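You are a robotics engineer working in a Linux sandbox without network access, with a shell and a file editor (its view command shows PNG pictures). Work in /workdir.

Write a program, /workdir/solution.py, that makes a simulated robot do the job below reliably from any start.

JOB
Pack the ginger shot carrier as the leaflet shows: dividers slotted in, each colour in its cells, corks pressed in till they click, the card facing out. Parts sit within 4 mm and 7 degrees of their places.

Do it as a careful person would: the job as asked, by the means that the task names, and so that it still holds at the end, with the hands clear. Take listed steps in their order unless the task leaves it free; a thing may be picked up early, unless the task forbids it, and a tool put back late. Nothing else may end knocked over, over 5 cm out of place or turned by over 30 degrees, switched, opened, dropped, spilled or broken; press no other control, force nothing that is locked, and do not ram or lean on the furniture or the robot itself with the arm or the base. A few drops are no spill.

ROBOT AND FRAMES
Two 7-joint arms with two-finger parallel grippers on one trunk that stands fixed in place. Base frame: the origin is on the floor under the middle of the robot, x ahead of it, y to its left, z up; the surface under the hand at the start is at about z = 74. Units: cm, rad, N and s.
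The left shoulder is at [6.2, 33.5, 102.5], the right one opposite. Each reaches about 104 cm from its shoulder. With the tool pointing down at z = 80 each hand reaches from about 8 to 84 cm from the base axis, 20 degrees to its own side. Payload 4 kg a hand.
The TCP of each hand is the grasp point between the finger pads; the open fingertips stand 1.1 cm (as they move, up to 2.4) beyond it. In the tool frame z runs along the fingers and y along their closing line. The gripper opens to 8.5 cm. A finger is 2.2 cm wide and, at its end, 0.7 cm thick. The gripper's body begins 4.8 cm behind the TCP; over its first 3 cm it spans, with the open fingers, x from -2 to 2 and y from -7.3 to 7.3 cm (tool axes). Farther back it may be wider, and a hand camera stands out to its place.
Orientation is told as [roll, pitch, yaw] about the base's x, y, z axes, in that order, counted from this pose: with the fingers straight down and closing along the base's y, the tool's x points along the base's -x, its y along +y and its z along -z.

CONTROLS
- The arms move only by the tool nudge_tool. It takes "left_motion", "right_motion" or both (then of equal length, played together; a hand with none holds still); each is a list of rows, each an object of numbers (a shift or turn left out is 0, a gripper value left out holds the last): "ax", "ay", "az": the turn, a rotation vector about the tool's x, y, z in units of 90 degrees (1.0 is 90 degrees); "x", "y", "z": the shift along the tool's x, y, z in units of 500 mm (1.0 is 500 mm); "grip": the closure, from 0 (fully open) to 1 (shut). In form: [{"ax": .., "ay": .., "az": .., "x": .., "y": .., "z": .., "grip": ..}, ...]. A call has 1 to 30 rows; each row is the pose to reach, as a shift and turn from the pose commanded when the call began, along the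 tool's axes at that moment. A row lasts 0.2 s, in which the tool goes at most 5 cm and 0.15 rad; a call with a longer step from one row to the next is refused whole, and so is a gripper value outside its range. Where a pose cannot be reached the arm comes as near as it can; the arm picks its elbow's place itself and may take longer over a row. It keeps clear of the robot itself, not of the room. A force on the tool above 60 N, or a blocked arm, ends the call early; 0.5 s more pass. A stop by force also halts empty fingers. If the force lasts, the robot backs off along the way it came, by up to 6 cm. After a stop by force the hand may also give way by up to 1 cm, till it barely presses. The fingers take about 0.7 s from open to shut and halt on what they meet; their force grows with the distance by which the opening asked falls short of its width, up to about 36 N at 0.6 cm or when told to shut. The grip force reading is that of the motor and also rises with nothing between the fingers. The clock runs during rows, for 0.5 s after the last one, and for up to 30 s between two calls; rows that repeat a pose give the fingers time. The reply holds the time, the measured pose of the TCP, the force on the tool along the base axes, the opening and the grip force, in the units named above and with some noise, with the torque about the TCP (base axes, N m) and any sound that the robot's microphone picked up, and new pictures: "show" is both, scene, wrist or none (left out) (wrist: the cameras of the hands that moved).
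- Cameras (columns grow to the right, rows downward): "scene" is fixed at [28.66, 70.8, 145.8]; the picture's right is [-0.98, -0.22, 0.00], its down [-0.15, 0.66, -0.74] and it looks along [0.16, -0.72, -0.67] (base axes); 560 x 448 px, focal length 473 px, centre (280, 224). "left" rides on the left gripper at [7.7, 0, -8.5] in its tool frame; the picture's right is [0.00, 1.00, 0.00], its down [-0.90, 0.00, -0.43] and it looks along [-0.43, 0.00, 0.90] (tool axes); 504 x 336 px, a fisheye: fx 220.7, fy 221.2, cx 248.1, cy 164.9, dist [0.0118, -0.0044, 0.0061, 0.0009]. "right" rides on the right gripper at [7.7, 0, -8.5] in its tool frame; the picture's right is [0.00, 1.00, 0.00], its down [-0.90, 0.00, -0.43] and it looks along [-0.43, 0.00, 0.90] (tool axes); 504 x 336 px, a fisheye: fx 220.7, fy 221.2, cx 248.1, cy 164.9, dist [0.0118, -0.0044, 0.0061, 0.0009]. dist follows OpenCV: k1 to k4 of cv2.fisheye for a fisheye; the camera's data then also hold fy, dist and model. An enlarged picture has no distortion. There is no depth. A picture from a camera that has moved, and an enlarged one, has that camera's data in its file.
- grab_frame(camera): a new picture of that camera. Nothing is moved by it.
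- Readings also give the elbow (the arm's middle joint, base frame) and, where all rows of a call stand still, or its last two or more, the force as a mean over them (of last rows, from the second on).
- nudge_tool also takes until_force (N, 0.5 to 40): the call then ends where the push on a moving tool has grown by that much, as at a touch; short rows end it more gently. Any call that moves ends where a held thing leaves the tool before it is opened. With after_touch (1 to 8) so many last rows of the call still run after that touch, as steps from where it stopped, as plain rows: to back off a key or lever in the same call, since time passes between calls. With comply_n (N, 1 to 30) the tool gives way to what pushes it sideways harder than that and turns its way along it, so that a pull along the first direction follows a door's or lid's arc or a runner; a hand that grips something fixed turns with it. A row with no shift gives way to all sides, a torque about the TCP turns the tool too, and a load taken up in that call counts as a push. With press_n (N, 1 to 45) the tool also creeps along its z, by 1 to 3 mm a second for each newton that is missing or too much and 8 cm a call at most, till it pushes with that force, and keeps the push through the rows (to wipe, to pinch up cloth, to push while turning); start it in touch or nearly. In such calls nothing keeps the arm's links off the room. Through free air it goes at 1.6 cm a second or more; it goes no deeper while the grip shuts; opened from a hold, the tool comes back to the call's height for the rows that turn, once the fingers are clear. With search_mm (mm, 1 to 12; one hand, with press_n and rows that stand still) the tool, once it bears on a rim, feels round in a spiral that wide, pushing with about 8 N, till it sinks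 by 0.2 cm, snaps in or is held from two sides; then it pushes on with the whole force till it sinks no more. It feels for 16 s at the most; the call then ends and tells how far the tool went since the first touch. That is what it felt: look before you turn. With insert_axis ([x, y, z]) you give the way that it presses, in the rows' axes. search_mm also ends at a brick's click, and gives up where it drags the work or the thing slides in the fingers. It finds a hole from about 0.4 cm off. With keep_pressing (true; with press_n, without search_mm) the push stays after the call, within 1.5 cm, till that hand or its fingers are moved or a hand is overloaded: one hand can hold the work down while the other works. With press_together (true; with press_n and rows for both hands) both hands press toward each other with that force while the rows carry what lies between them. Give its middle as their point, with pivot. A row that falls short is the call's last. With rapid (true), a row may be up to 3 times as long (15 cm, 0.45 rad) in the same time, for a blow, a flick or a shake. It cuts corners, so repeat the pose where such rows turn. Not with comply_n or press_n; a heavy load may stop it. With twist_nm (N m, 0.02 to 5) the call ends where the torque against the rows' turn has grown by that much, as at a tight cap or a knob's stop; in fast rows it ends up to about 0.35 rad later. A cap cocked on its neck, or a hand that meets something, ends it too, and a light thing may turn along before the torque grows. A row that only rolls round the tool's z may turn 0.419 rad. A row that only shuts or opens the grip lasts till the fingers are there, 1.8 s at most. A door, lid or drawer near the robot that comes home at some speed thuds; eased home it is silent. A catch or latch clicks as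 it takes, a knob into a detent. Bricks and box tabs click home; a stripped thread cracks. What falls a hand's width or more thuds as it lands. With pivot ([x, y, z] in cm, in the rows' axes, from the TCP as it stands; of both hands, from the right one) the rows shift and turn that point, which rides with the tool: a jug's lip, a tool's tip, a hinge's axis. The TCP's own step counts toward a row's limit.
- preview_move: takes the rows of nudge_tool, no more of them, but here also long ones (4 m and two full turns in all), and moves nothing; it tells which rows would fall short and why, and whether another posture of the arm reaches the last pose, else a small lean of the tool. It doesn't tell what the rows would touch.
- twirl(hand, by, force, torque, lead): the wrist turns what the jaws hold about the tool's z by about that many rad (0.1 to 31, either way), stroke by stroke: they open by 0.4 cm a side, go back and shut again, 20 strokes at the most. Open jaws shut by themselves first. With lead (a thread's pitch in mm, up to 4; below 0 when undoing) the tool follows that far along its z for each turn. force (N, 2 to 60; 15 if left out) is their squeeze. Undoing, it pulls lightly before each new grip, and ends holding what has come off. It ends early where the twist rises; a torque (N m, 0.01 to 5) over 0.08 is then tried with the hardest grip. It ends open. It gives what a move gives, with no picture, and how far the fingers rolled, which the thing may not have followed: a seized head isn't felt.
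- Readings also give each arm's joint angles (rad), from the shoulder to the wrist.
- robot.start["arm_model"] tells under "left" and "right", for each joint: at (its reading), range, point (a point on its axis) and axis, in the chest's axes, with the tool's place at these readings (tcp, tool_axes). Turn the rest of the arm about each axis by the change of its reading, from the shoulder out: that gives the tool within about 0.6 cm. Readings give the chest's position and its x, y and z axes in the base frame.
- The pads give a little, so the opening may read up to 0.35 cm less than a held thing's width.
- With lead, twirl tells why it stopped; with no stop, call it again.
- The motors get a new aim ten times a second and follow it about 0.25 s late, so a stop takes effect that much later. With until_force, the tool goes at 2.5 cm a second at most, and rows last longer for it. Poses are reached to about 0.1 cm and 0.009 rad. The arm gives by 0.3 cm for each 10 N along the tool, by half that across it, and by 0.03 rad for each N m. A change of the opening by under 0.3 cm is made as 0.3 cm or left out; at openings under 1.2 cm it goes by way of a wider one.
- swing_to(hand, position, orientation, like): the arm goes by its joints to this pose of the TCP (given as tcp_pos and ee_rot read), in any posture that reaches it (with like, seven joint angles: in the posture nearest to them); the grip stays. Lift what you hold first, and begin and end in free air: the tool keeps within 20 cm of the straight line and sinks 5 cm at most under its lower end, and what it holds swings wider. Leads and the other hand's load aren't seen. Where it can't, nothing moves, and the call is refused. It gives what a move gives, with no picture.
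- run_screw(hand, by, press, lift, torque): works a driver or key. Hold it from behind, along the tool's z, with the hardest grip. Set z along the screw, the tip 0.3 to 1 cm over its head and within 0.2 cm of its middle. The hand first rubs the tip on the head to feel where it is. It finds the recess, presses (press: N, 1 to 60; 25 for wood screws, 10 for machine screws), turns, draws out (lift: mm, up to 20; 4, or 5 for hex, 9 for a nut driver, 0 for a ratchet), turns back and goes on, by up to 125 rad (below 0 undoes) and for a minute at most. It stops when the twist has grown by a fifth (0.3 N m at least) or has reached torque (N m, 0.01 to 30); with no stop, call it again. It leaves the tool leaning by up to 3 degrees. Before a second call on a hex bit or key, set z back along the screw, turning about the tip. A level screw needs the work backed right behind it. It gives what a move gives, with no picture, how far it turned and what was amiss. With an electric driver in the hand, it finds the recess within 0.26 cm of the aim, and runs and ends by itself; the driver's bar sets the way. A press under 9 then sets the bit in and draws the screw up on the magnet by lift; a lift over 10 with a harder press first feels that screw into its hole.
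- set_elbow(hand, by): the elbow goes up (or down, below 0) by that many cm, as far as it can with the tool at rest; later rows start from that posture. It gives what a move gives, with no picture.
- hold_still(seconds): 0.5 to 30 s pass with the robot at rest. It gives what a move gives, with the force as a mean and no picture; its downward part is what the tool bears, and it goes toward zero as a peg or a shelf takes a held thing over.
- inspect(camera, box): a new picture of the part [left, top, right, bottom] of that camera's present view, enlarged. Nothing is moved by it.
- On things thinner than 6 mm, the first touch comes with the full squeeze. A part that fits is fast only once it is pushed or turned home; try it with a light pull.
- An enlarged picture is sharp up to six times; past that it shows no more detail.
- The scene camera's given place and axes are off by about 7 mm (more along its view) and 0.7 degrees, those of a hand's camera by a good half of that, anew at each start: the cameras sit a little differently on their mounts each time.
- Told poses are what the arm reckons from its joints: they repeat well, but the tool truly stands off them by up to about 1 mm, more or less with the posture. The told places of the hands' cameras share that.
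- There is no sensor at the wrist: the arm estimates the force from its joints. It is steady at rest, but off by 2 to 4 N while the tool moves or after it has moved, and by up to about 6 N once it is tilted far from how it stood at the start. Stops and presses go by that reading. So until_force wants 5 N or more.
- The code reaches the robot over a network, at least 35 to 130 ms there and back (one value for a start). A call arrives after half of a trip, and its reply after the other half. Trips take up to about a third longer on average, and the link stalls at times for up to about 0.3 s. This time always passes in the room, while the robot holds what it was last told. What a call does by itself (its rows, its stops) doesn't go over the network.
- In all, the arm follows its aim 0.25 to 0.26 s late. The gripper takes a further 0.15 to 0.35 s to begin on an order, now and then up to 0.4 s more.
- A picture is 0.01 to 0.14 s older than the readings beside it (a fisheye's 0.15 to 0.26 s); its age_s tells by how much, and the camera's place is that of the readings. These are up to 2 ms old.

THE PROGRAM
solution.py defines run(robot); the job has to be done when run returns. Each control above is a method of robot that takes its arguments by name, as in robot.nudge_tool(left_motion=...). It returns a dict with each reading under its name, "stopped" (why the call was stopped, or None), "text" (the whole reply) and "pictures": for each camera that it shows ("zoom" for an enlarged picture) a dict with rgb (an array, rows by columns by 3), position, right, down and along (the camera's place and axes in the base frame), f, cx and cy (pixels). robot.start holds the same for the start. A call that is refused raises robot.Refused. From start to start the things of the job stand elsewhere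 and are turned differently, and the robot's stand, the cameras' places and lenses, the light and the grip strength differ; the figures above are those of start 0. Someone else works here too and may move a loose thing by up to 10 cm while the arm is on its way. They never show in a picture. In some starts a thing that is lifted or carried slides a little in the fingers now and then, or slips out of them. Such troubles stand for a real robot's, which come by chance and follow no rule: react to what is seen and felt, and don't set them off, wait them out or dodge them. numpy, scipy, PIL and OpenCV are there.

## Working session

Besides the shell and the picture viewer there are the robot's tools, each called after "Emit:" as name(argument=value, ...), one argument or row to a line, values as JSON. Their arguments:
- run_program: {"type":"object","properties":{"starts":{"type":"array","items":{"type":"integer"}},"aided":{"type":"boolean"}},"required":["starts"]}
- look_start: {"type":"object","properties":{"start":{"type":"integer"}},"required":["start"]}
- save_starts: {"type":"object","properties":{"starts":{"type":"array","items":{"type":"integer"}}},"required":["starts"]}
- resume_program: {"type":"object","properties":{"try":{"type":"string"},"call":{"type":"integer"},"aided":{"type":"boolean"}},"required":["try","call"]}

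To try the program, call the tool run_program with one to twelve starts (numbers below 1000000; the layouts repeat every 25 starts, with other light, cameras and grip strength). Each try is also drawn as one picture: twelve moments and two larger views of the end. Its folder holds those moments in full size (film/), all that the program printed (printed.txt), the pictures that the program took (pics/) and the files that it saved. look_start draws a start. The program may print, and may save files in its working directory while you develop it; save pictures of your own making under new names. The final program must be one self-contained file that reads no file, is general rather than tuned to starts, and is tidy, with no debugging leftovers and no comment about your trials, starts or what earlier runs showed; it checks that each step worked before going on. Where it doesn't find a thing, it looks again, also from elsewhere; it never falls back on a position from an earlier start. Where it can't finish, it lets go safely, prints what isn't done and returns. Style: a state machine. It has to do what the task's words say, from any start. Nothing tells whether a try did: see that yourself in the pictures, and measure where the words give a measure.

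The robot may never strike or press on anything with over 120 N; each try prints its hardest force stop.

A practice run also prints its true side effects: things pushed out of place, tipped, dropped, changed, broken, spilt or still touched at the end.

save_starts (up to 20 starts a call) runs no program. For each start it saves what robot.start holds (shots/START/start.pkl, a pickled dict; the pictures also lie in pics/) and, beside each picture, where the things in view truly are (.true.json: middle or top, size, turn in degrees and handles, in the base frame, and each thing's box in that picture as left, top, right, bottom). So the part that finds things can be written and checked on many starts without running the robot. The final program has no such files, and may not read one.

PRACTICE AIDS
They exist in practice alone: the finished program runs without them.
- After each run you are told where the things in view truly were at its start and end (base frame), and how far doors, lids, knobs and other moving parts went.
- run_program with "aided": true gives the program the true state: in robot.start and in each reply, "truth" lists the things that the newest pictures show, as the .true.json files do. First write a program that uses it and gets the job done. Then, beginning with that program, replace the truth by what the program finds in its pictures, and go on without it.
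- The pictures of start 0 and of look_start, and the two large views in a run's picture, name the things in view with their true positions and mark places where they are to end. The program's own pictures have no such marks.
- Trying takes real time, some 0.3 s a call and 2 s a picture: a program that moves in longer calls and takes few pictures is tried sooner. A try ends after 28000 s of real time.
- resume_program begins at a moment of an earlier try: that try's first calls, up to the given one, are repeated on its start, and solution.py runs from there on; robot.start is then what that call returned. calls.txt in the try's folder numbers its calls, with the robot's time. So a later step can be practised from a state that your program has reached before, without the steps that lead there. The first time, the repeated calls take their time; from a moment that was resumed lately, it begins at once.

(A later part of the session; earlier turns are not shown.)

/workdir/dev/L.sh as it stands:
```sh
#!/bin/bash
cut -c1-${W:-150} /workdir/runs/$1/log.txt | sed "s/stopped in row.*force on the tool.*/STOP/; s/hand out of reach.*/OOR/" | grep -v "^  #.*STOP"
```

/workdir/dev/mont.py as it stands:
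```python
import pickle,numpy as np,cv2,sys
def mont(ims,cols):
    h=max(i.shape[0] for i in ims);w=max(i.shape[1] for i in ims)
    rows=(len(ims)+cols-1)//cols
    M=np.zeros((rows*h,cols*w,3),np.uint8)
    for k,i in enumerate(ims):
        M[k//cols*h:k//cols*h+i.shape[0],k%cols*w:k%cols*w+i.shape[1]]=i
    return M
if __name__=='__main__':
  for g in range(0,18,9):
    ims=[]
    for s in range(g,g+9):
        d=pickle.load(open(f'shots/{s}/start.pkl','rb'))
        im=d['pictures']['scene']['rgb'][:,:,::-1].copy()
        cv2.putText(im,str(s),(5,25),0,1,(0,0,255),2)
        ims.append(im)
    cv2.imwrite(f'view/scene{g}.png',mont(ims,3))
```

Emit:
run_program(
  starts=[20,2,7,11,13,17],
  aided=true,
)

```text
start 20: the program ran to its end; ended at 445 s after 307 calls; force stops 0; side effects: none; picture: runs/032_start20/film.png
truly, at the start (base frame, cm): short divider middle [48.0, 34.0, 78.1], turned -90.0 degrees; short divider middle [48.0, 20.0, 78.1], turned -90.0 degrees; handle divider middle [57.0, 27.0, 81.2], turned -90.0 degrees; ginger shot bottle middle [31.5, 4.4, 79.6], turned 24.0 degrees; ginger shot bottle middle [29.0, 22.1, 79.6], turned 124.0 degrees; turmeric shot bottle middle [38.0, -24.4, 79.6], turned -97.0 degrees; turmeric shot bottle middle [25.9, -24.6, 79.6], turned 105.0 degrees; beetroot shot bottle middle [52.1, 40.0, 79.6], turned 111.0 degrees; beetroot shot bottle middle [68.4, -32.6, 75.9], turned 92.0 degrees; label card middle [57.5, 1.0, 77.6], turned -90.0 degrees; cork stopper middle [51.8, -22.3, 76.3], turned -103.0 degrees; cork stopper middle [46.2, -19.3, 76.3], turned 175.0 degrees; cork stopper middle [33.3, -13.5, 76.3], turned -4.0 degrees; cork stopper middle [44.9, -33.2, 76.3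], turned 13.0 degrees; cork stopper middle [35.2, -31.4, 76.3], turned 64.0 degrees; cork stopper middle [54.1, -41.3, 75.3], turned 7.0 degrees
truly, at the end (base frame, cm): short divider middle [43.0, 3.6, 78.7], turned 0.0 degrees; short divider middle [43.0, -1.5, 78.7], turned -180.0 degrees; handle divider middle [43.0, 1.0, 81.8], turned 90.0 degrees; ginger shot bottle middle [31.5, 4.4, 79.6], turned 24.0 degrees; ginger shot bottle middle [29.0, 22.1, 79.6], turned 124.0 degrees; turmeric shot bottle middle [38.0, -24.4, 79.6], turned -97.0 degrees; turmeric shot bottle middle [25.9, -24.6, 79.6], turned 105.0 degrees; beetroot shot bottle middle [52.1, 40.0, 79.6], turned 111.0 degrees; beetroot shot bottle middle [68.4, -32.6, 75.9], turned 92.0 degrees; label card middle [57.5, 1.0, 77.6], turned -90.0 degrees; cork stopper middle [51.8, -22.3, 76.3], turned -103.0 degrees; cork stopper middle [46.2, -19.3, 76.3], turned 175.0 degrees; cork stopper middle [33.3, -13.5, 76.3], turned -4.0 degrees; cork stopper middle [44.9, -33.2, 76.3], turned 13.0 degrees; cork stopper middle [35.2, -31.4, 76.3], turned 64.0 degrees; cork stopper middle [54.1, -41.3, 75.3], turned 7.0 degrees
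The short divider slipped out of the fingers.
The short divider slipped out of the fingers.
The handle divider slipped out of the fingers.
Not done: ginger bottle, ginger bottle, turmeric bottle, turmeric bottle, beetroot bottle, beetroot bottle, cork, cork, cork, cork, cork, cork, card

start 2: the program ran to its end; ended at 255 s after 227 calls; force stops 0; side effects: none; picture: runs/032_start2/film.png
truly, at the start (base frame, cm): short divider middle [48.0, 39.0, 78.1], turned -90.0 degrees; short divider middle [48.0, 25.0, 78.1], turned -90.0 degrees; handle divider middle [57.0, 32.0, 81.2], turned -90.0 degrees; ginger shot bottle middle [30.6, 9.9, 79.6], turned -121.0 degrees; ginger shot bottle middle [36.2, 44.9, 79.6], turned 39.0 degrees; turmeric shot bottle middle [29.3, -5.8, 79.6], turned 96.0 degrees; turmeric shot bottle middle [30.8, -13.0, 79.6], turned -176.0 degrees; beetroot shot bottle middle [52.6, 22.3, 79.6], turned -165.0 degrees; beetroot shot bottle middle [49.0, -22.4, 79.6], turned -79.0 degrees; label card middle [57.5, 6.0, 77.6], turned -90.0 degrees; cork stopper middle [38.9, -15.1, 76.3], turned -20.0 degrees; cork stopper middle [26.0, -20.1, 76.3], turned 88.0 degrees; cork stopper middle [33.7, -30.7, 76.3], turned 52.0 degrees; cork stopper middle [38.5, -21.2, 76.3], turned -105.0 degrees; cork stopper middle [42.7, -32.0, 76.3], turned -11.0 degrees; cork stopper middle [63.5, -30.1, 75.2], turned 73.0 degrees
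truly, at the end (base frame, cm): short divider middle [43.0, 3.5, 78.7], turned 0.0 degrees; short divider middle [38.1, 25.3, 78.1], turned 129.0 degrees; handle divider middle [57.0, 32.0, 81.2], turned -90.0 degrees; ginger shot bottle middle [30.6, 9.9, 79.6], turned -121.0 degrees; ginger shot bottle middle [36.2, 44.9, 79.6], turned 39.0 degrees; turmeric shot bottle middle [29.3, -5.8, 79.6], turned 96.0 degrees; turmeric shot bottle middle [30.8, -13.0, 79.6], turned -176.0 degrees; beetroot shot bottle middle [52.6, 22.3, 79.6], turned -165.0 degrees; beetroot shot bottle middle [49.0, -22.4, 79.6], turned -79.0 degrees; label card middle [57.5, 6.0, 77.6], turned -90.0 degrees; cork stopper middle [38.9, -15.1, 76.3], turned -20.0 degrees; cork stopper middle [26.0, -20.1, 76.3], turned 88.0 degrees; cork stopper middle [33.7, -30.7, 76.3], turned 52.0 degrees; cork stopper middle [38.5, -21.2, 76.3], turned -105.0 degrees; cork stopper middle [42.7, -32.0, 76.3], turned -11.0 degrees; cork stopper middle [63.5, -30.1, 75.2], turned 73.0 degrees
The short divider slipped out of the fingers.
Not done: short divider, handle divider, ginger bottle, ginger bottle, turmeric bottle, turmeric bottle, beetroot bottle, beetroot bottle, cork, cork, cork, cork, cork, cork, card

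start 7: the program ran to its end; ended at 572 s after 393 calls; force stops 0; side effects: none; picture: runs/032_start7/film.png
truly, at the start (base frame, cm): short divider middle [53.0, 39.0, 78.1], turned -90.0 degrees; short divider middle [53.0, 25.0, 78.1], turned -90.0 degrees; handle divider middle [62.0, 32.0, 81.2], turned -90.0 degrees; ginger shot bottle middle [36.5, 5.7, 79.6], turned 170.0 degrees; ginger shot bottle middle [32.9, 34.3, 79.6], turned 51.0 degrees; turmeric shot bottle middle [44.5, -24.2, 79.6], turned 21.0 degrees; turmeric shot bottle middle [50.0, -17.9, 79.6], turned -101.0 degrees; beetroot shot bottle middle [46.1, 29.8, 79.6], turned 72.0 degrees; beetroot shot bottle middle [54.0, -25.9, 79.6], turned -165.0 degrees; label card middle [62.5, 6.0, 77.6], turned -90.0 degrees; cork stopper middle [30.5, -9.3, 76.3], turned -22.0 degrees; cork stopper middle [68.7, -13.0, 75.4], turned -91.0 degrees; cork stopper middle [38.9, -10.8, 76.3], turned 72.0 degrees; cork stopper middle [72.7, -22.9, 75.3], turned 120.0 degrees; cork stopper middle [43.6, -30.8, 76.3], turned -44.0 degrees; cork stopper middle [45.4, -36.7, 75.4], turned 172.0 degrees
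truly, at the end (base frame, cm): short divider middle [47.9, 3.5, 78.7], turned -180.0 degrees; short divider middle [48.1, 8.6, 78.7], turned -180.0 degrees; handle divider middle [48.5, 28.9, 81.8], turned 76.0 degrees; ginger shot bottle middle [36.5, 5.7, 79.6], turned 170.0 degrees; ginger shot bottle middle [32.9, 34.3, 79.6], turned 51.0 degrees; turmeric shot bottle middle [44.5, -24.2, 79.6], turned 21.0 degrees; turmeric shot bottle middle [50.0, -17.9, 79.6], turned -101.0 degrees; beetroot shot bottle middle [46.1, 29.8, 79.6], turned 73.0 degrees; beetroot shot bottle middle [54.0, -25.9, 79.6], turned -165.0 degrees; label card middle [62.5, 6.0, 77.6], turned -90.0 degrees; cork stopper middle [30.5, -9.3, 76.3], turned -22.0 degrees; cork stopper middle [68.7, -13.0, 75.4], turned -91.0 degrees; cork stopper middle [38.9, -10.8, 76.3], turned 72.0 degrees; cork stopper middle [72.7, -22.9, 75.3], turned 120.0 degrees; cork stopper middle [43.6, -30.8, 76.3], turned -44.0 degrees; cork stopper middle [45.4, -36.7, 75.4], turned 172.0 degrees
The short divider slipped out of the fingers.
The handle divider slipped out of the fingers.
Not done: handle divider, ginger bottle, ginger bottle, turmeric bottle, turmeric bottle, beetroot bottle, beetroot bottle, cork, cork, cork, cork, cork, cork, card

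start 11: the program ran to its end; ended at 313 s after 286 calls; force stops 0; side effects: none; picture: runs/032_start11/film.png
truly, at the start (base frame, cm): short divider middle [48.0, 34.0, 78.1], turned -90.0 degrees; short divider middle [48.0, 20.0, 78.1], turned -90.0 degrees; handle divider middle [57.0, 27.0, 81.2], turned -90.0 degrees; ginger shot bottle middle [27.3, 7.0, 79.6], turned -109.0 degrees; ginger shot bottle middle [27.1, 27.8, 79.6], turned -119.0 degrees; turmeric shot bottle middle [28.2, -8.6, 79.6], turned 111.0 degrees; turmeric shot bottle middle [29.1, -17.7, 79.6], turned 118.0 degrees; beetroot shot bottle middle [40.5, 21.4, 79.6], turned 115.0 degrees; beetroot shot bottle middle [30.2, -26.1, 79.6], turned 55.0 degrees; label card middle [57.5, 1.0, 77.6], turned -90.0 degrees; cork stopper middle [50.9, -41.4, 75.3], turned 20.0 degrees; cork stopper middle [41.0, -23.1, 76.3], turned -107.0 degrees; cork stopper middle [42.6, -34.9, 76.3], turned 43.0 degrees; cork stopper middle [49.9, -35.9, 76.3], turned -98.0 degrees; cork stopper middle [63.5, -33.6, 75.2], turned -79.0 degrees; cork stopper middle [51.6, -22.3, 76.3], turned 74.0 degrees
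truly, at the end (base frame, cm): short divider middle [43.0, -1.5, 78.7], turned 180.0 degrees; short divider middle [39.9, 11.5, 78.8], turned -90.0 degrees; handle divider middle [57.0, 27.0, 81.2], turned -90.0 degrees; ginger shot bottle middle [27.3, 7.0, 79.6], turned -109.0 degrees; ginger shot bottle middle [27.1, 27.8, 79.6], turned -119.0 degrees; turmeric shot bottle middle [28.2, -8.6, 79.6], turned 111.0 degrees; turmeric shot bottle middle [29.1, -17.7, 79.6], turned 118.0 degrees; beetroot shot bottle middle [40.5, 21.4, 79.6], turned 115.0 degrees; beetroot shot bottle middle [30.2, -26.1, 79.6], turned 55.0 degrees; label card middle [57.5, 1.0, 77.6], turned -90.0 degrees; cork stopper middle [50.9, -41.4, 75.3], turned 20.0 degrees; cork stopper middle [41.0, -23.1, 76.3], turned -107.0 degrees; cork stopper middle [42.6, -34.9, 76.3], turned 43.0 degrees; cork stopper middle [49.9, -35.9, 76.3], turned -98.0 degrees; cork stopper middle [63.5, -33.6, 75.2], turned -79.0 degrees; cork stopper middle [51.6, -22.3, 76.3], turned 74.0 degrees
The short divider slipped out of the fingers.
Not done: short divider, handle divider, ginger bottle, ginger bottle, turmeric bottle, turmeric bottle, beetroot bottle, beetroot bottle, cork, cork, cork, cork, cork, cork, card

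start 13: the program ran to its end; ended at 547 s after 425 calls; force stops 0; side effects: none; picture: runs/032_start13/film.png
truly, at the start (base frame, cm): short divider middle [58.0, 29.0, 78.1], turned -90.0 degrees; short divider middle [58.0, 15.0, 78.1], turned -90.0 degrees; handle divider middle [67.0, 22.0, 81.2], turned -90.0 degrees; ginger shot bottle middle [41.0, 4.6, 79.6], turned -86.0 degrees; ginger shot bottle middle [62.5, 14.7, 79.6], turned -56.0 degrees; turmeric shot bottle middle [59.0, -43.1, 79.6], turned 80.0 degrees; turmeric shot bottle middle [45.3, -33.2, 79.6], turned 12.0 degrees; beetroot shot bottle middle [43.4, -17.2, 79.6], turned 96.0 degrees; beetroot shot bottle middle [45.4, -42.5, 79.6], turned 117.0 degrees; label card middle [67.5, -4.0, 77.6], turned -90.0 degrees; cork stopper middle [51.6, -33.5, 76.3], turned -18.0 degrees; cork stopper middle [56.4, -28.3, 76.3], turned 13.0 degrees; cork stopper middle [76.5, -32.7, 75.3], turned 117.0 degrees; cork stopper middle [54.1, -22.8, 76.3], turned 9.0 degrees; cork stopper middle [57.1, -33.6, 76.3], turned 88.0 degrees; cork stopper middle [71.0, -26.4, 76.3], turned -61.0 degrees
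truly, at the end (base frame, cm): short divider middle [53.0, -6.6, 78.7], turned -179.0 degrees; short divider middle [53.0, -1.5, 78.7], turned -180.0 degrees; handle divider middle [53.0, -4.0, 81.8], turned -89.0 degrees; ginger shot bottle middle [41.0, 4.6, 79.6], turned -86.0 degrees; ginger shot bottle middle [62.5, 14.7, 79.6], turned -56.0 degrees; turmeric shot bottle middle [59.0, -43.1, 79.6], turned 80.0 degrees; turmeric shot bottle middle [45.3, -33.2, 79.6], turned 12.0 degrees; beetroot shot bottle middle [43.4, -17.2, 79.6], turned 96.0 degrees; beetroot shot bottle middle [45.4, -42.5, 79.6], turned 117.0 degrees; label card middle [67.5, -4.0, 77.6], turned -90.0 degrees; cork stopper middle [51.6, -33.5, 76.3], turned -18.0 degrees; cork stopper middle [56.4, -28.3, 76.3], turned 13.0 degrees; cork stopper middle [76.5, -32.7, 75.3], turned 117.0 degrees; cork stopper middle [54.1, -22.8, 76.3], turned 9.0 degrees; cork stopper middle [57.1, -33.6, 76.3], turned 88.0 degrees; cork stopper middle [71.0, -26.4, 76.3], turned -61.0 degrees
The short divider slipped out of the fingers.
The short divider slipped out of the fingers.
The handle divider slipped out of the fingers.
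Not done: ginger bottle, ginger bottle, turmeric bottle, turmeric bottle, beetroot bottle, beetroot bottle, cork, cork, cork, cork, cork, cork, card

start 17: the program ran to its end; ended at 270 s after 242 calls; force stops 0; side effects: none; picture: runs/032_start17/film.png
truly, at the start (base frame, cm): short divider middle [53.0, 39.0, 78.1], turned -90.0 degrees; short divider middle [53.0, 25.0, 78.1], turned -90.0 degrees; handle divider middle [62.0, 32.0, 81.2], turned -90.0 degrees; ginger shot bottle middle [34.4, 2.5, 79.6], turned -33.0 degrees; ginger shot bottle middle [66.3, 34.5, 79.6], turned -174.0 degrees; turmeric shot bottle middle [55.6, -31.3, 79.6], turned 68.0 degrees; turmeric shot bottle middle [40.9, -15.3, 79.6], turned -87.0 degrees; beetroot shot bottle middle [36.1, -4.3, 79.6], turned -67.0 degrees; beetroot shot bottle middle [34.8, -23.4, 79.6], turned 162.0 degrees; label card middle [62.5, 6.0, 77.6], turned -90.0 degrees; cork stopper middle [49.2, -16.8, 76.3], turned -107.0 degrees; cork stopper middle [54.4, -21.6, 76.3], turned -38.0 degrees; cork stopper middle [64.2, -36.3, 75.3], turned 48.0 degrees; cork stopper middle [47.7, -32.5, 76.3], turned 5.0 degrees; cork stopper middle [39.4, -29.8, 76.3], turned -146.0 degrees; cork stopper middle [49.4, -22.2, 76.3], turned 104.0 degrees
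truly, at the end (base frame, cm): short divider middle [48.0, 3.4, 78.7], turned 0.0 degrees; short divider middle [41.7, 23.3, 78.1], turned 136.0 degrees; handle divider middle [62.0, 32.0, 81.2], turned -90.0 degrees; ginger shot bottle middle [34.4, 2.5, 79.6], turned -33.0 degrees; ginger shot bottle middle [66.3, 34.5, 79.6], turned -174.0 degrees; turmeric shot bottle middle [55.6, -31.3, 79.6], turned 68.0 degrees; turmeric shot bottle middle [40.9, -15.3, 79.6], turned -87.0 degrees; beetroot shot bottle middle [36.1, -4.3, 79.6], turned -67.0 degrees; beetroot shot bottle middle [34.8, -23.4, 79.6], turned 162.0 degrees; label card middle [62.5, 6.0, 77.6], turned -90.0 degrees; cork stopper middle [49.2, -16.8, 76.3], turned -107.0 degrees; cork stopper middle [54.4, -21.6, 76.3], turned -38.0 degrees; cork stopper middle [64.2, -36.3, 75.3], turned 48.0 degrees; cork stopper middle [47.7, -32.5, 76.3], turned 5.0 degrees; cork stopper middle [39.4, -29.8, 76.3], turned -146.0 degrees; cork stopper middle [49.4, -22.2, 76.3], turned 104.0 degrees
The short divider slipped out of the fingers.
Not done: short divider, handle divider, ginger bottle, ginger bottle, turmeric bottle, turmeric bottle, beetroot bottle, beetroot bottle, cork, cork, cork, cork, cork, cork, card
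```

```bash
cd /workdir/dev && for r in 032_start2 032_start17; do echo "--- $r"; W=230 ./L.sh $r | grep -v "fit#" | sed -n '1,200p' | awk '/DROP/{f=1} f' | head -40; done
```

```text
--- 032_start2
DROP
   grip#87 2.00 -> 2.0 f0.0
== search->STUDY #94 t122 cpu0.3 
== study->SURVEY #94 t122 cpu0.6 sh(48,39|0.71) ha(57,32|0.64) ca(58,6|0.66) tu(29,-6|0.62) tu(31,-13|0.61) gi(31,10|0.67) gi(36,45|0.53) be(49,-22|0.61) be(53,22|0.58) co(39,-15|0.84) co(43,-32|0.89) co(34,-31|0.87) co(39,-21|0.8
== survey->STUDY #125 t145 cpu1.2 
== study->STUDY #132 t155 cpu2.0 [37.53 24.94 78.09]
== study->CHOOSE #132 t155 cpu0.0 sh(48,39|0.62) ha(57,32|0.64) ca(58,6|0.57) tu(29,-6|0.56) tu(31,-13|0.54) gi(31,10|0.55) gi(36,45|0.54) be(49,-22|0.63) be(53,22|0.68) co(39,-15|0.88) co(43,-32|0.89) co(34,-31|0.89) co(39,-21|0.
== choose->GRASP #132 t155 cpu0.0 [0] left shor[47.98 39.03 77.98] T0.0 m0.62 grasp[47.98 40.53 81.33  0.   -0.    1.57] o2.1 packs=True goal[43.07  3.47 75.49] T0.00 yaw3.14
   grip#138 0.00 -> 0.48 f28.8
== grasp->CARRY #138 t164 cpu0.1 
== carry->INSERT #140 t170 cpu0.0 
   move#149 e[-0.01  0.02  0.03  0.   -0.2   0.  ] F[2.1 0.9 2.4] M[-0.18  0.41  0.14] o0.48 None
   move#152 e[-0.01  0.01  0.04  0.    0.2   0.  ] F[1.1 0.3 2.8] M[-0.1   0.26  0.14] o0.48 None
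   move#153 e[ 0.07  0.    0.8  -0.1  -0.5   0.  ] F[0.1 0.9 3. ] M[-0.09  0.18  0.11] o0.48 STOP
   grip#154 1.40 -> 1.41 f0.1
== insert->CHECK #155 t186 cpu0.4 
== check->CHOOSE #161 t194 cpu0.2 
== choose->SURVEY #162 t198 cpu3.0 
== survey->STUDY #193 t223 cpu1.2 
== study->CHOOSE #193 t223 cpu0.0 ha(57,32|0.61) ca(58,6|0.66) tu(29,-6|0.57) tu(31,-13|0.53) gi(31,10|0.63) gi(36,45|0.57) be(49,-22|0.62) be(53,22|0.63) co(39,-15|0.85) co(43,-32|0.88) co(34,-31|0.86) co(39,-21|0.88) co(26,-20|0
== choose->SURVEY #194 t225 cpu3.1 
== survey->STUDY #225 t250 cpu1.2 
== study->CHOOSE #225 t250 cpu0.0 ha(57,32|0.60) ca(58,6|0.65) tu(29,-6|0.61) tu(31,-13|0.56) gi(31,10|0.61) gi(36,45|0.55) be(49,-22|0.63) be(53,22|0.58) co(39,-15|0.86) co(43,-32|0.86) co(34,-31|0.86) co(39,-21|0.90) co(26,-20|0
== choose->FINISH #227 t255 cpu2.8 
== finish->DONE #227 t255 cpu0.0 
--- 032_start17
DROP
   grip#77 2.00 -> 2.0 f0.1
== search->STUDY #84 t109 cpu0.2 
== study->SURVEY #84 t109 cpu0.9 sh(53,39|0.65) ha(62,32|0.59) ca(63,6|0.59) gi(34,3|0.60) tu(41,-15|0.54) tu(56,-31|0.60) gi(66,35|0.77) be(36,-4|0.57) be(35,-23|0.57) co(54,-22|0.91) co(39,-30|0.89) co(48,-33|0.90) co(49,-17|0.9
== survey->STUDY #115 t134 cpu1.2 
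== study->SURVEY #115 t134 cpu1.0 sh(53,39|0.60) ha(62,32|0.59) ca(62,6|0.57) gi(34,3|0.63) tu(41,-15|0.56) tu(56,-31|0.64) gi(66,35|0.77) be(36,-4|0.60) be(35,-23|0.56) co(54,-22|0.90) co(39,-30|0.88) co(48,-32|0.89) co(49,-17|0.
== survey->STUDY #143 t159 cpu1.1 
== study->STUDY #149 t168 cpu2.0 [41.23 22.78 78.12]
== study->CHOOSE #149 t168 cpu0.0 sh(53,39|0.58) ha(62,32|0.53) ca(62,6|0.57) gi(34,2|0.65) tu(41,-15|0.55) tu(56,-31|0.62) gi(66,35|0.77) be(36,-4|0.53) be(35,-23|0.59) co(54,-22|0.86) co(39,-30|0.85) co(48,-33|0.89) co(49,-17|0.
== choose->GRASP #149 t168 cpu0.0 [0] left shor[53.02 39.02 78.07] T0.0 m0.58 grasp[53.02 40.52 81.41 -0.   -0.    1.57] o2.1 packs=True goal[47.98  3.45 75.58] T0.00 yaw3.14
   grip#155 0.00 -> 0.48 f36.0
== grasp->CARRY #155 t179 cpu0.1 
== carry->INSERT #157 t184 cpu0.0 
   move#164 e[ 0.04 -0.02 -0.03  0.    0.    0.  ] F[-0.9  4.6  2.1] M[-0.71 -0.2  -0.09] o0.48 None
   move#167 e[ 0.    0.02 -0.03  0.    0.    0.  ] F[-0.6  0.3  0.9] M[-0.09 -0.32  0.  ] o0.48 None
   move#168 e[ 0.04 -0.03  0.8   0.   -0.2   0.  ] F[-1.1  0.4  1. ] M[-0.08 -0.26 -0.07] o0.48 STOP
   grip#169 1.40 -> 1.4 f0.1
== insert->CHECK #170 t198 cpu0.4 
== check->CHOOSE #176 t206 cpu0.1 
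== choose->SURVEY #177 t210 cpu1.6 
== survey->STUDY #208 t237 cpu1.2 
== study->CHOOSE #208 t237 cpu0.0 ha(62,32|0.59) ca(62,6|0.57) gi(34,3|0.60) tu(41,-15|0.55) tu(56,-31|0.63) gi(66,35|0.77) be(36,-4|0.56) be(35,-23|0.57) co(54,-22|0.89) co(39,-30|0.90) co(48,-33|0.89) co(49,-17|0.90) co(49,-22|0
== choose->SURVEY #210 t242 cpu1.4 
== survey->STUDY #241 t267 cpu1.1 
== study->CHOOSE #241 t267 cpu0.0 ha(62,32|0.60) ca(62,6|0.57) gi(34,3|0.65) tu(41,-15|0.53) tu(56,-31|0.59) gi(66,35|0.77) be(36,-4|0.53) be(35,-23|0.55) co(54,-22|0.90) co(39,-30|0.90) co(48,-32|0.84) co(49,-17|0.87) co(49,-22|0
== choose->FINISH #242 t270 cpu1.4 
== finish->DONE #242 t270 cpu0.0 
```

```bash
cd /workdir/dev && cat src/d_vision.py; cat data.py
```

```text
# ---------------------------------------------------------------------------- vision

class View:
    """An enlarged picture from a hand's camera. It follows later changes of the calibration."""

    def __init__(self, picture, arm):
        self.arm, self.tool = arm, arm.frame
        # Moves go by the hand's reading, so the camera's place is reckoned from that reading too.
        axes = camera_frame(picture).R
        self.told = Frame(self.tool.p + axes @ arm.mount.R.T @ arm.mount.p, axes)
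        self.focal, self.centre = picture["f"], np.array([picture["cx"], picture["cy"]]) - 0.5
        self.size = np.array(picture["rgb"].shape[1::-1])
        self.log_rgb = np.log(picture["rgb"].astype(np.float32) + 12)
        self.blurred = {}
        tip, half = fingertip(arm.opening), arm.opening / 2
        self.fingers = [box((-6, 2.2), (-7.5, 7.5), (-9, -4.6))]
        for s in SIGNS:
            self.fingers += [box((-1.25, 1.25), (s * (half - 0.08), s * (half + 1.6)), (tip - 3.9, tip + 0.15)),
                             box((-2.1, 2.1), (s * (half + 0.1), s * (half + 4.5)), (-5, tip - 3.2))]

    @property
    def eye(self):
        return self.told @ self.arm.mount_error

    def project(self, points):
        local = self.eye.inverse()(points)
        return self.centre + self.focal * local[..., :2] / np.maximum(local[..., 2:], 0.1)

    def scale(self, point):
        """Pixels to the cm at a point."""
        return self.focal / max(self.eye.inverse()(point)[2], 0.1)

    def shows(self, points, solids=(), border=3):
        """Which points lie in the picture, and behind neither the fingers nor the solids."""
        pixels, eye, tool = self.project(points), self.eye.p, self.tool
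        seen = ((pixels > border) & (pixels < self.size - border)).all(-1)
        for solid in [finger.within(tool) for finger in self.fingers] + list(solids):
            seen[seen] = ~solid.hides(points[seen], eye)
        return seen

    def tint_image(self, tint, known, blur):
        """How much of a tint each pixel has; NaN on the fingers and the known parts."""
        image = cv2.GaussianBlur(self.log_rgb @ unit(np.float32(tint)), (0, 0), min(blur, 10))
        hulls = [self.tool(finger.corners) for finger in self.fingers[1:]]
        for points in hulls + [part.frame(hull) for part in known for hull in part.shape.hulls]:
            ahead = points[self.eye.inverse()(points)[:, 2] > 0.5]
            if len(ahead) > 2:
                cv2.fillConvexPoly(image, cv2.convexHull(self.project(ahead).astype(np.int32)), np.nan)
        return image

    def green_patches(self, known):
        """For each pixel the number of its patch of more green than red: 0 for none, -1 where the view is blocked."""
        image = self.tint_image((-1, 1, 0), known, 1.0)
        return ndimage.label(image > 0.025)[0] - np.isnan(image)

    def sample(self, pixels, blur=1.0):
        """Log R, G, B at an array of pixels (rows, columns, 2), after a blur of about that width."""
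        level = max(0, round(np.log2(blur / 0.8)))
        if level not in self.blurred:
            self.blurred[level] = cv2.GaussianBlur(self.log_rgb, (0, 0), 0.8 * 2 ** level)
        return cv2.remap(self.blurred[level], pixels.astype(np.float32), None, cv2.INTER_LINEAR,
                         borderMode=cv2.BORDER_REPLICATE)


class Patch:
    """One patch of a view, taken as a silhouette."""

    def __init__(self, view, labels, number):
        self.view, self.inside, self.open = view, labels == number, labels >= 0
        rim = ndimage.binary_dilation(np.pad(self.inside, 1)) & ~np.pad(self.inside, 1)
        self.cut_off = 1 - np.pad(self.open, 1)[rim].mean()      # the share of its rim that isn't its own

    def overlap(self, part):
        """How well a part covers it, from 0 to 1."""
        corners = cv2.convexHull(self.view.project(part.frame(part.shape.hulls[0])).astype(np.int32))
        covered = cv2.fillConvexPoly(np.zeros(self.inside.shape, np.uint8), corners, 1).view(bool) & self.open
        return np.count_nonzero(covered & self.inside) / np.count_nonzero(covered | self.inside)

    @staticmethod
    def meeting_point(patches):
        """The point nearest to the rays through the patches' middles."""
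        matrix, vector = 1e-9 * np.eye(3), np.zeros(3)
        for patch in patches:
            view = patch.view
            ray = unit(view.eye.R @ np.r_[np.argwhere(patch.inside).mean(0)[::-1] - view.centre, view.focal])
            across = (np.eye(3) - np.outer(ray, ray)) / (0.03 + patch.cut_off)
            matrix, vector = matrix + across, vector + across @ view.eye.p
        return np.linalg.solve(matrix, vector)


def along_lines(starts, ends, spacing):
    """Points spread along lines, and the lines' directions there. The spacing may differ by axis."""
    counts = np.linalg.norm((ends - starts) / spacing, axis=1)
    reached = np.r_[0, np.cumsum(counts)]
    at = np.arange(0.5, reached[-1])
    line = np.searchsorted(reached, at) - 1
    return starts[line] + (ends - starts)[line] * ((at - reached[line]) / counts[line])[:, None], unit(ends - starts)[line]


def outline(part, view, blockers):
    """A part's visible lines as points, pixels, normals and whether its tint lies inside them."""
    shape, spacing = part.shape, np.full(3, min(part.radius / 12, 16 / view.scale(part.middle)))
    if shape in PLATES:
        spacing[0] = shape.hulls[0].max(0)[0] / 3
    rims = [hull[cv2.convexHull(view.project(part.frame(hull)).astype(np.float32), returnPoints=False)[:, 0]]
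            for hull in shape.hulls]
    lines = [along_lines(rim, np.roll(rim, -1, axis=0), spacing) for rim in rims]
    if len(shape.edges):
        points, directions = along_lines(*np.swapaxes(shape.edges, 0, 1), spacing)
        corners = view.project(part.frame(rims[0]))
        sides = unit(np.roll(corners, -1, axis=0) - corners)[:, ::-1] * (1, -1)
        apart = np.abs((view.project(part.frame(points)) @ sides.T - (corners * sides).sum(1)).max(1)) > 2
        lines.append((points[apart], directions[apart]))
    points, directions = map(np.vstack, zip(*lines))
    points, directions = part.frame(points), directions @ part.frame.R.T
    tinted = (np.arange(len(points)) < len(lines[0][0])) & any(shape.tint)
    seen = view.shows(points, blockers + ([] if shape in BOTTLES else part.solids))
    points, directions = points[seen], directions[seen]
    pixels = view.project(points)
    tangents = unit(view.project(points + 0.01 * directions) - pixels)
    return points, pixels, np.c_[tangents[:, 1], -tangents[:, 0]], tinted[seen]


def find_edges(view, pixels, normals, tinted, shape, reaches, blur):
    """Along each normal, how far off its edge lies (pixels) and how strong it is.

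    The outline is first slid as a whole, each point by up to its reach, onto the best fitting edges.
    Where a point has a tint, edges with that tint on their inner side count more.
    """
    reach, step = reaches.max(), blur * 0.75
    count = int(1.4 * reach / step) + 4
    offsets = step * np.arange(-count, count + 1)
    lines = pixels[:, None] + offsets[:, None] * normals[:, None]
    aside = 2 * blur * normals[:, None, ::-1] * (1, -1)
    profile = sum(view.sample(lines + k * aside, blur) for k in (-1, 0, 1)) / 3
    rise = profile[:, :-4] - profile[:, 4:]
    slope = np.linalg.norm(rise, axis=2)
    toward_tint = (1 - shape.vivid) * slope + shape.vivid * rise @ unit(np.array(shape.tint))
    slope[tinted] = 1.8 * np.maximum(toward_tint, 0)[tinted]
    offsets, rows, reaches = offsets[2:-2], np.arange(len(pixels)), reaches[:, None]

    grid = np.linspace(-1, 1, 17)
    slides = reach * np.array([(a, b) for a in grid for b in grid if a * a + b * b <= 1])
    shifts = np.clip(normals @ slides.T, -reaches, reaches)
    table = ndimage.maximum_filter1d(slope / (slope + 0.15), 1 + 2 * int(reach / 12 / step + 0.5), axis=1)
    scores = table[rows[:, None], np.rint((shifts - offsets[0]) / step).astype(int)].mean(0)
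    expected = shifts[:, [np.argmax(scores * (1 - 0.1 * (slides ** 2).sum(1) / reach ** 2))]]

    inner = slope[:, 1:-1]
    peaks = (inner >= slope[:, :-2]) & (inner > slope[:, 2:])
    nearness = np.exp(-((offsets[1:-1] - expected) / np.maximum(reaches / 2.5, 2 * blur)) ** 2)
    best = np.argmax(peaks * inner / (inner + 0.1) * nearness, axis=1) + 1
    before, peak, after = (slope[rows, best + k] for k in (-1, 0, 1))
    vertex = np.clip((after - before) / (2 * peak - before - after + 1e-9) / 2, -0.5, 0.5)
    return offsets[best] + step * vertex, peak * peaks[rows, best - 1]


def fit(part, views, spread, reach=0.5, others=(), about=None, calibrate=False, finest=0.1):
    """The part moved onto the edges that the views show, and how well it then matches.

    `spread` is how far its guess may be off: three shifts and three turns, along and about the
    axes of the frame `about` (else the base's, through its middle). The search for edges narrows
    from `reach` to `finest`. With `calibrate` the mounting of the views' camera is fitted too.
    """
    part = replace(part)
    variance = np.r_[spread, np.repeat([0.5, 0.01] if calibrate else [1e-6, 1e-6], 3)] ** 2
    blockers = [[solid for other in others if in_the_way(other, part, view) for solid in other.solids]
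                for view in views]
    total = np.zeros(12)
    for reach in [*np.geomspace(reach, finest, 2 + int(2 * np.log(reach / finest))), finest]:
        pivot = about or Frame(part.middle)
        slopes, gaps, weights, widths = [np.zeros((0, 12))], [[]], [[]], [[]]
        for view, solids in zip(views, blockers):
            points, pixels, normals, tinted = outline(part, view, solids)
            if len(points) < 3:
                continue
            eye, scale = view.eye, view.scale(part.middle)
            local = eye.inverse()(points)
            pull = np.c_[normals, -(normals * local[:, :2]).sum(1) / local[:, 2]] * view.focal / local[:, 2:]
            push = pull @ eye.R.T
            slopes.append(np.c_[push @ pivot.R, np.cross(points - pivot.p, push) @ pivot.R,
                                -pull, -np.cross(local, pull)])
            doubt = 3 * np.sqrt(slopes[-1] ** 2 @ variance)
            reaches = np.maximum(np.clip(doubt, finest * scale, reach * scale), 2.5)
            gap, contrast = find_edges(view, pixels, normals, tinted, part.shape, reaches, max(0.8, scale / 50))
            gaps.append(gap)
            weights.append(contrast ** 2 / (contrast ** 2 + 0.06 ** 2))
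            widths.append(reaches / 4)
        slopes, gaps, weights, widths = map(np.concatenate, (slopes, gaps, weights, widths))
        change = np.zeros(12)
        for softness in (4, 2, 1.5, 1.5):
            misses = (gaps - slopes @ change) / widths
            trust = weights / (1 + (misses / softness) ** 2) ** 2 / widths ** 2 / 4
            change = np.linalg.solve(slopes.T * trust @ slopes + np.diag(1 / variance),
                                     slopes.T * trust @ gaps - total / variance)
        total += change
        part.frame = pivot @ Frame(change[:3], turn(change[3:6])) @ pivot.inverse() @ part.frame
        borne_out = (weights / (1 + (misses / 1.5) ** 4)).sum()
        part.match, part.evidence = borne_out / (len(weights) + 5), borne_out - 0.35 * len(weights)
        if calibrate:
            arm = views[0].arm
            arm.mount_error = arm.mount_error @ Frame(change[6:9], turn(change[9:]))
    return part


def in_the_way(other, part, view):
    """Whether another part may hide some of this one in a view."""
    if other.shape is FITTINGS:
        return part.shape in PLATES
    ray, to_other = view.eye.p - part.middle, other.middle - part.middle
    nearest = ray * np.clip(to_other @ ray / (ray @ ray), 0, 1)
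    return np.linalg.norm(to_other - nearest) < other.radius + part.radius


def scan(views, spots, inner, outer, tint, known=(), blur=0.3):
    """For each spot and pair of offsets, how much more tint the views show at the inner one.

    Known parts and the fingers are left out. Gives the mean over the views and their number.
    """
    total, count = np.zeros((2, len(spots), len(outer)))
    for view in views:
        near = np.flatnonzero((np.abs(view.project(spots) / view.size - 0.5) < 0.55 + np.abs(outer).max() / 30).all(1))
        if not len(near):
            continue
        image = view.tint_image(tint, known, blur * view.scale(spots[near].mean(0)))
        for some in np.array_split(near, 1 + len(near) // 20000):
            inside, outside = (cv2.remap(image, view.project(spots[some, None] + offsets).astype(np.float32), None,
                                         cv2.INTER_NEAREST, borderValue=np.nan) for offsets in (inner, outer))
            contrast = np.clip(inside - outside, -0.3, 0.5)
            total[some] += np.nan_to_num(contrast)
            count[some] += np.isfinite(contrast)
    return total / (count + 0.5), count


def ground_grid(xs, ys, step):
    return np.array([(x, y, 0) for x in np.arange(*xs, step) for y in np.arange(*ys, step)])


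def peaks(spots, scores, least, apart):
    """The best spots, from the highest score down to `least`, at least `apart` from each other."""
    scores = scores.copy()
    while scores.max(initial=-np.inf) > least:
        best = np.argmax(scores)
        yield best
        scores[np.linalg.norm((spots - spots[best])[:, :2], axis=1) < apart] = -np.inf

import pickle,cv2,glob,numpy as np,sys,os
sys.path.insert(0,'/workdir/dev')
from mont import mont
def zooms(d): return sorted(glob.glob(d+'/pics/*_zoom.png'),key=lambda f:int(os.path.basename(f).split('_')[0]))
def joined(d):
    calls=pickle.load(open(d+'/calls.pkl','rb')); k=sum(c[0]=='inspect' for c in calls); fs=zooms(d); fs=fs[len(fs)-k:]
    if os.path.exists(d+'/base.txt'):
        b=open(d+'/base.txt').read().strip(); n=int(b.split('snap')[1][:-4]); c0,f0=joined('/workdir/'+os.path.dirname(b)); c0=c0[:n+1]
        calls=c0+calls[1:]; fs=f0[:sum(c[0]=='inspect' for c in c0)]+fs
    return calls,fs
def load(d):
    calls,fs=joined(d); state=dict(calls[0][2]); out=[]
    for i,(name,kw,r,tag) in enumerate(calls):
        state={**state,**{k:v for k,v in r.items() if k!='pictures'}}
        if name=='inspect':
            p=dict(r['pictures']['zoom']); p['rgb']=cv2.imread(fs[len(out)])[:,:,::-1].copy()
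            out.append(dict(pic=p,cam=kw['camera'],tag=tag,state=state,n=i))
    return calls,out
def show(ims,name='a',cols=6,size=300):
    cv2.imwrite(f'/workdir/view/{name}.png',mont([cv2.resize(np.ascontiguousarray(im if im.ndim==3 else np.dstack([im]*3))[:,:,::-1].clip(0,255).astype(np.uint8),(size,size),interpolation=cv2.INTER_AREA) for im in ims],cols))
import types
FLIP=False
def core():
    m=types.ModuleType('core'); sys.modules['core']=m
    exec(compile(''.join(open(f).read() for f in sorted(glob.glob('/workdir/dev/src/*.py'))),'/tmp/core.py','exec'),m.__dict__)
    open('/tmp/core.py','w').write(''.join(open(f).read() for f in sorted(glob.glob('/workdir/dev/src/*.py'))))
    return m
np.set_printoptions(precision=3,suppress=True,linewidth=170)
def start_of(d,calls):
    st=dict(calls[0][2]); st['pictures']={k:dict(v,rgb=np.zeros((336,504,3) if k!='scene' else (448,560,3),np.uint8)) for k,v in st['pictures'].items()}
    return st
def scene(m,d,cal={}):
    calls,L=load(d); rd=start_of(d,calls)
    arms={h:m.Arm(None,h,rd) for h in('left','right')}; V=[]
    for h,(o,p,R) in cal.items(): arms[h].offset=o; arms[h].mount_error=m.Frame(p,R)
    for l in L:
        rd.update(l['state']); v=m.View(l['pic'],arms[l['cam']]); v.tag=l['tag']; v.rgb=l['pic']['rgb']; v.n=l['n']; v.truth=l['state'].get('truth'); V.append(v)
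    return arms,V
def truth_parts(m,T):
    T=T['things'] if isinstance(T,dict) else T; out=[]
    for t in T:
        n=t['name']; sh={'shor':m.SHORT,'hand':m.HANDLE,'labe':m.CARD,'ging':m.GINGER,'turm':m.TURMERIC,'beet':m.BEETROOT,'cork':m.CORK}.get(n[:4])
        if sh is None: continue
        f=m.placed((0,0,0),np.radians(t['yaw']+90+(180 if FLIP and sh in m.BOTTLES else 0)),np.radians(t['tilt'])); f.p=np.array(t['centre'])-f.R[:,2]*np.vstack(sh.hulls)[:,2].max()/2
        out.append(m.Part(sh,f))
    return out
def overlay(m,v,parts,detail=True,crop=None,sc=2):
    im=cv2.resize(v.rgb,None,fx=sc,fy=sc,interpolation=cv2.INTER_CUBIC)
    for p in parts:
        for u in m.outline(p,v,[])[1]: cv2.circle(im,tuple(((u+.5)*sc).astype(int)),1,(0,0,255),-1)
    if crop is not None:
        c=(v.project(crop.middle)+.5)*sc; r=int(crop.radius*1.25*v.scale(crop.middle)*sc)
        im=cv2.getRectSubPix(im,(2*r,2*r),tuple(map(float,c)))
    return im
def calibrated(m,d):
    arms,V=scene(m,d); T=truth_parts(m,pickle.load(open(d+'/truth.pkl','rb')))
    C=[t for t in T if t.shape is m.CARD][0].frame.p-[14.5,0,0]
    for h,a in arms.items():
        vs=[v for v in V if v.arm is a and v.tag!='close' and v.shows(C[None]+[0,0,4])[0]]
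        c=m.Part(m.CRATE,m.placed(C)); sp=[2,2,1,1e-4,1e-4,.1]
        c=m.fit(c,vs,sp,1.5,calibrate=True); c=m.fit(c,vs,sp,.2,calibrate=True); a.offset=c.frame.p-C
    return arms,V,T,m.Part(m.CRATE,m.placed(C))
def replay(m,d):
    """views of a job run with the calibration it used; dict by call number"""
    F=pickle.load(open(d+'/fits.pkl','rb')); arms,V=scene(m,d,F['arms'])
    sh={s.name:s for s in (*m.STOCK,m.CRATE)}; fits={}
    for n,tag,name,p,R,match,p0,R0 in F['fits']: fits.setdefault(n,[]).append(m.Part(sh[name],m.Frame(p,R),match))
    return arms,{v.n:v for v in V},fits,m.Part(m.CRATE,m.Frame(*F['crate']))
def unsnap(m,f,R=None):
    class U(pickle.Unpickler):
        def persistent_load(s,p):
            if p[0]=='robot': return R
            if p[0]=='shape': return [v for v in vars(m).values() if isinstance(v,m.Shape) and v.name==p[1]][0]
            if p[0]=='cls': return vars(m)[p[1]]
    return U(open(f,'rb')).load()
```

```bash
cd /workdir/dev && for r in 032_start2 032_start17 032_start7 032_start11; do echo "--- $r"; W=900 ./L.sh $r | grep "study->CHOOSE" | tail -1 | grep -o "\(sh\|ha\)([^)]*)" ; ls ../runs/$r/snap*; done; cat whysnap.py; cat fallen.py; W=200 ./L.sh 032_start7 | grep "^==\|DROP" | cut -c1-200 | tail -40
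```

```text
--- 032_start2
ha(57,32|0.60)
sh(38,25|0.64 T179)
../runs/032_start2/snap132.pkl
../runs/032_start2/snap161.pkl
../runs/032_start2/snap193.pkl
../runs/032_start2/snap225.pkl
../runs/032_start2/snap77.pkl
--- 032_start17
ha(62,32|0.60)
sh(42,23|0.58 T179)
../runs/032_start17/snap149.pkl
../runs/032_start17/snap176.pkl
../runs/032_start17/snap208.pkl
../runs/032_start17/snap241.pkl
../runs/032_start17/snap68.pkl
--- 032_start7
../runs/032_start7/snap120.pkl
../runs/032_start7/snap145.pkl
../runs/032_start7/snap191.pkl
../runs/032_start7/snap214.pkl
../runs/032_start7/snap257.pkl
../runs/032_start7/snap360.pkl
../runs/032_start7/snap392.pkl
--- 032_start11
ha(57,27|0.66)
../runs/032_start11/snap187.pkl
../runs/032_start11/snap226.pkl
../runs/032_start11/snap259.pkl
../runs/032_start11/snap285.pkl
../runs/032_start11/snap77.pkl
"""whysnap.py snap : count why plans fail at a snapshot"""
import sys; sys.path.insert(0,'/workdir/dev')
import why,mock
from data import *
m=mock.m
P=unsnap(m,sys.argv[1]); print([(p.shape.name[:2],p.middle.round(1).tolist(),round(p.frame.tilt,2),round(p.frame.yaw,2)) for p in P.scene.loose],P.scene.origin.p); why.explain(P)
"""fallen.py run snap first last : detect with the views first<n<=last"""
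from data import *
import time
m=core()
d='/workdir/runs/'+sys.argv[1]
arms,V,fits,crate=replay(m,d)
class R: pass
P=unsnap(m,d+f'/snap{sys.argv[2]}.pkl',R()); S=P.scene
S.loose=[p for p in S.loose if p.shape not in m.DIVIDERS]
vs=[v for n,v in V.items() if int(sys.argv[3])<n<=int(sys.argv[4])]
t=time.process_time(); S.find_in_stands(vs); S.find_fallen(vs,()); print(len(vs),time.process_time()-t)
F=[p for p in S.loose if p.shape in m.DIVIDERS]
for p in F: print(p.shape.name,p.frame(p.shape.hulls[0].max(0)[2]/2*m.Z),p.frame.R[:,2],p.frame.R[:,0],p.match,p.lowest)
for v in vs:
  for t in (v.truth['things'] if isinstance(v.truth,dict) else v.truth or []):
    if 'divider' in t['name']: print(t['name'],t['centre'],t['yaw'],t['tilt'],end='; ')
  print(); break
if F and len(sys.argv)>5: show([overlay(m,v,F,crop=F[-1]) for v in S.views_of(F[-1],vs)],'a',4,400)
== study->STUDY #120 t205 cpu14.4 [ 68.89 -12.97  75.37]
== study->CHOOSE #120 t205 cpu0.0 sh(53,25|0.59) sh(53,39|0.71) ha(62,32|0.68) ca(62,6|0.59) gi(33,34|0.72) gi(37,6|0.63) tu(45,-24|0.58) tu(50,-18|0.57) be(46,30|0.60) be(54,-26|0.55) co(44,-31|0.90)
== choose->GRASP #120 t205 cpu0.1 [0] left shor[52.99 25.01 78.06] T0.0 m0.59 grasp[52.99 26.51 81.41 -0.   -0.    1.57] o2.1 packs=True goal[47.99  3.46 75.57] T0.00 yaw0.00
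== grasp->CARRY #127 t221 cpu0.1 
DROP
== search->STUDY #137 t232 cpu0.1 
== study->STUDY #145 t242 cpu2.4 [55.84 20.34 76.13]
== study->CHOOSE #145 t242 cpu0.0 sh(53,39|0.71) ha(62,32|0.68) ca(62,6|0.59) gi(33,34|0.72) gi(37,6|0.63) tu(45,-24|0.58) tu(50,-18|0.57) be(46,30|0.55) be(54,-26|0.55) co(44,-31|0.90) co(39,-11|0.87
== choose->GRASP #145 t242 cpu0.0 [0] left shor[52.96 39.   78.06] T0.0 m0.71 grasp[52.96 40.5  81.4  -0.    0.    1.57] o2.1 packs=True goal[47.99  3.46 75.57] T0.00 yaw0.00
== grasp->CARRY #151 t252 cpu0.1 
== carry->INSERT #153 t257 cpu0.0 
== insert->CHECK #185 t298 cpu0.5 
== check->CHOOSE #191 t305 cpu0.1 
== choose->GRASP #191 t305 cpu0.3 [1] left shor[55.85 20.34 76.11] T106.2 m0.73 grasp[55.34 16.44 77.86 -0.28  0.    4.45] o7.3 packs=False HAND-OVER
== grasp->SEARCH #199 t321 cpu0.1 
== search->STUDY #206 t328 cpu0.2 
== study->STUDY #214 t338 cpu2.0 [53.89 21.62 76.59]
== study->CHOOSE #214 t338 cpu0.0 ha(62,32|0.65) ca(62,6|0.58) gi(33,34|0.72) gi(37,6|0.63) tu(45,-24|0.58) tu(50,-18|0.57) be(46,30|0.58) be(54,-26|0.55) co(44,-31|0.90) co(39,-11|0.87) co(30,-9|0.87
== choose->GRASP #214 t338 cpu0.3 [1] left shor[53.93 21.61 76.57] T98.3 m0.74 grasp[52.56 19.57 77.46 -0.14  0.    4.07] o7.3 packs=False HAND-OVER
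== grasp->HAND_OVER #220 t348 cpu0.1 
== hand_over->CARRY #233 t374 cpu0.2 
== carry->INSERT #234 t376 cpu0.0 
== insert->CHECK #250 t391 cpu0.5 
== check->CHOOSE #257 t402 cpu0.2 
== choose->GRASP #257 t402 cpu0.1 [2] left hand[61.96 32.03 81.19] T0.0 m0.65 grasp[61.96 30.53 87.66 -0.   -0.    1.57] o2.1 packs=True goal[47.97  6.04 75.57] T0.00 yaw1.57
== grasp->CARRY #263 t410 cpu0.1 
DROP
== search->STUDY #273 t422 cpu0.2 
== study->SURVEY #273 t422 cpu0.9 ca(63,6|0.70) gi(33,34|0.72) gi(36,6|0.68) tu(45,-24|0.58) tu(50,-18|0.57) be(46,30|0.58) be(54,-26|0.55) co(44,-31|0.90) co(39,-11|0.87) co(30,-9|0.87) co(45,-38|0.8
== survey->STUDY #304 t446 cpu1.0 
== study->SURVEY #304 t446 cpu12.4 ca(63,6|0.63) gi(33,34|0.61) gi(37,6|0.65) tu(45,-24|0.52) tu(50,-18|0.59) be(54,-26|0.55) co(44,-31|0.90) co(39,-11|0.83) co(31,-9|0.90) co(45,-38|0.78 T89) co(73,-
== survey->STUDY #329 t480 cpu0.9 
== study->SURVEY #329 t480 cpu10.9 ca(63,6|0.62) gi(33,34|0.74) gi(36,6|0.67) tu(45,-24|0.56) tu(50,-18|0.57) be(54,-26|0.57) co(44,-31|0.88) co(39,-11|0.86) co(31,-9|0.90) co(45,-38|0.83 T89) co(73,-
== survey->STUDY #360 t517 cpu1.0 
== study->CHOOSE #360 t517 cpu13.8 ca(63,6|0.62) gi(33,34|0.46) gi(37,6|0.58) tu(45,-24|0.48) tu(50,-18|0.55) be(54,-26|0.48) co(44,-31|0.87) co(39,-11|0.84) co(31,-9|0.81) co(45,-38|0.74 T89) co(73,-
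== choose->SURVEY #361 t534 cpu0.0 
== survey->STUDY #392 t557 cpu1.0 
== study->CHOOSE #392 t557 cpu13.6 ca(62,6|0.61) gi(33,34|0.64) gi(37,6|0.63) tu(45,-24|0.53) tu(50,-18|0.59) be(54,-26|0.55) co(44,-31|0.89) co(39,-11|0.73) co(31,-9|0.78) co(45,-38|0.77 T89) co(73,-
== choose->FINISH #393 t572 cpu0.0 
== finish->DONE #393 t572 cpu0.0 
```

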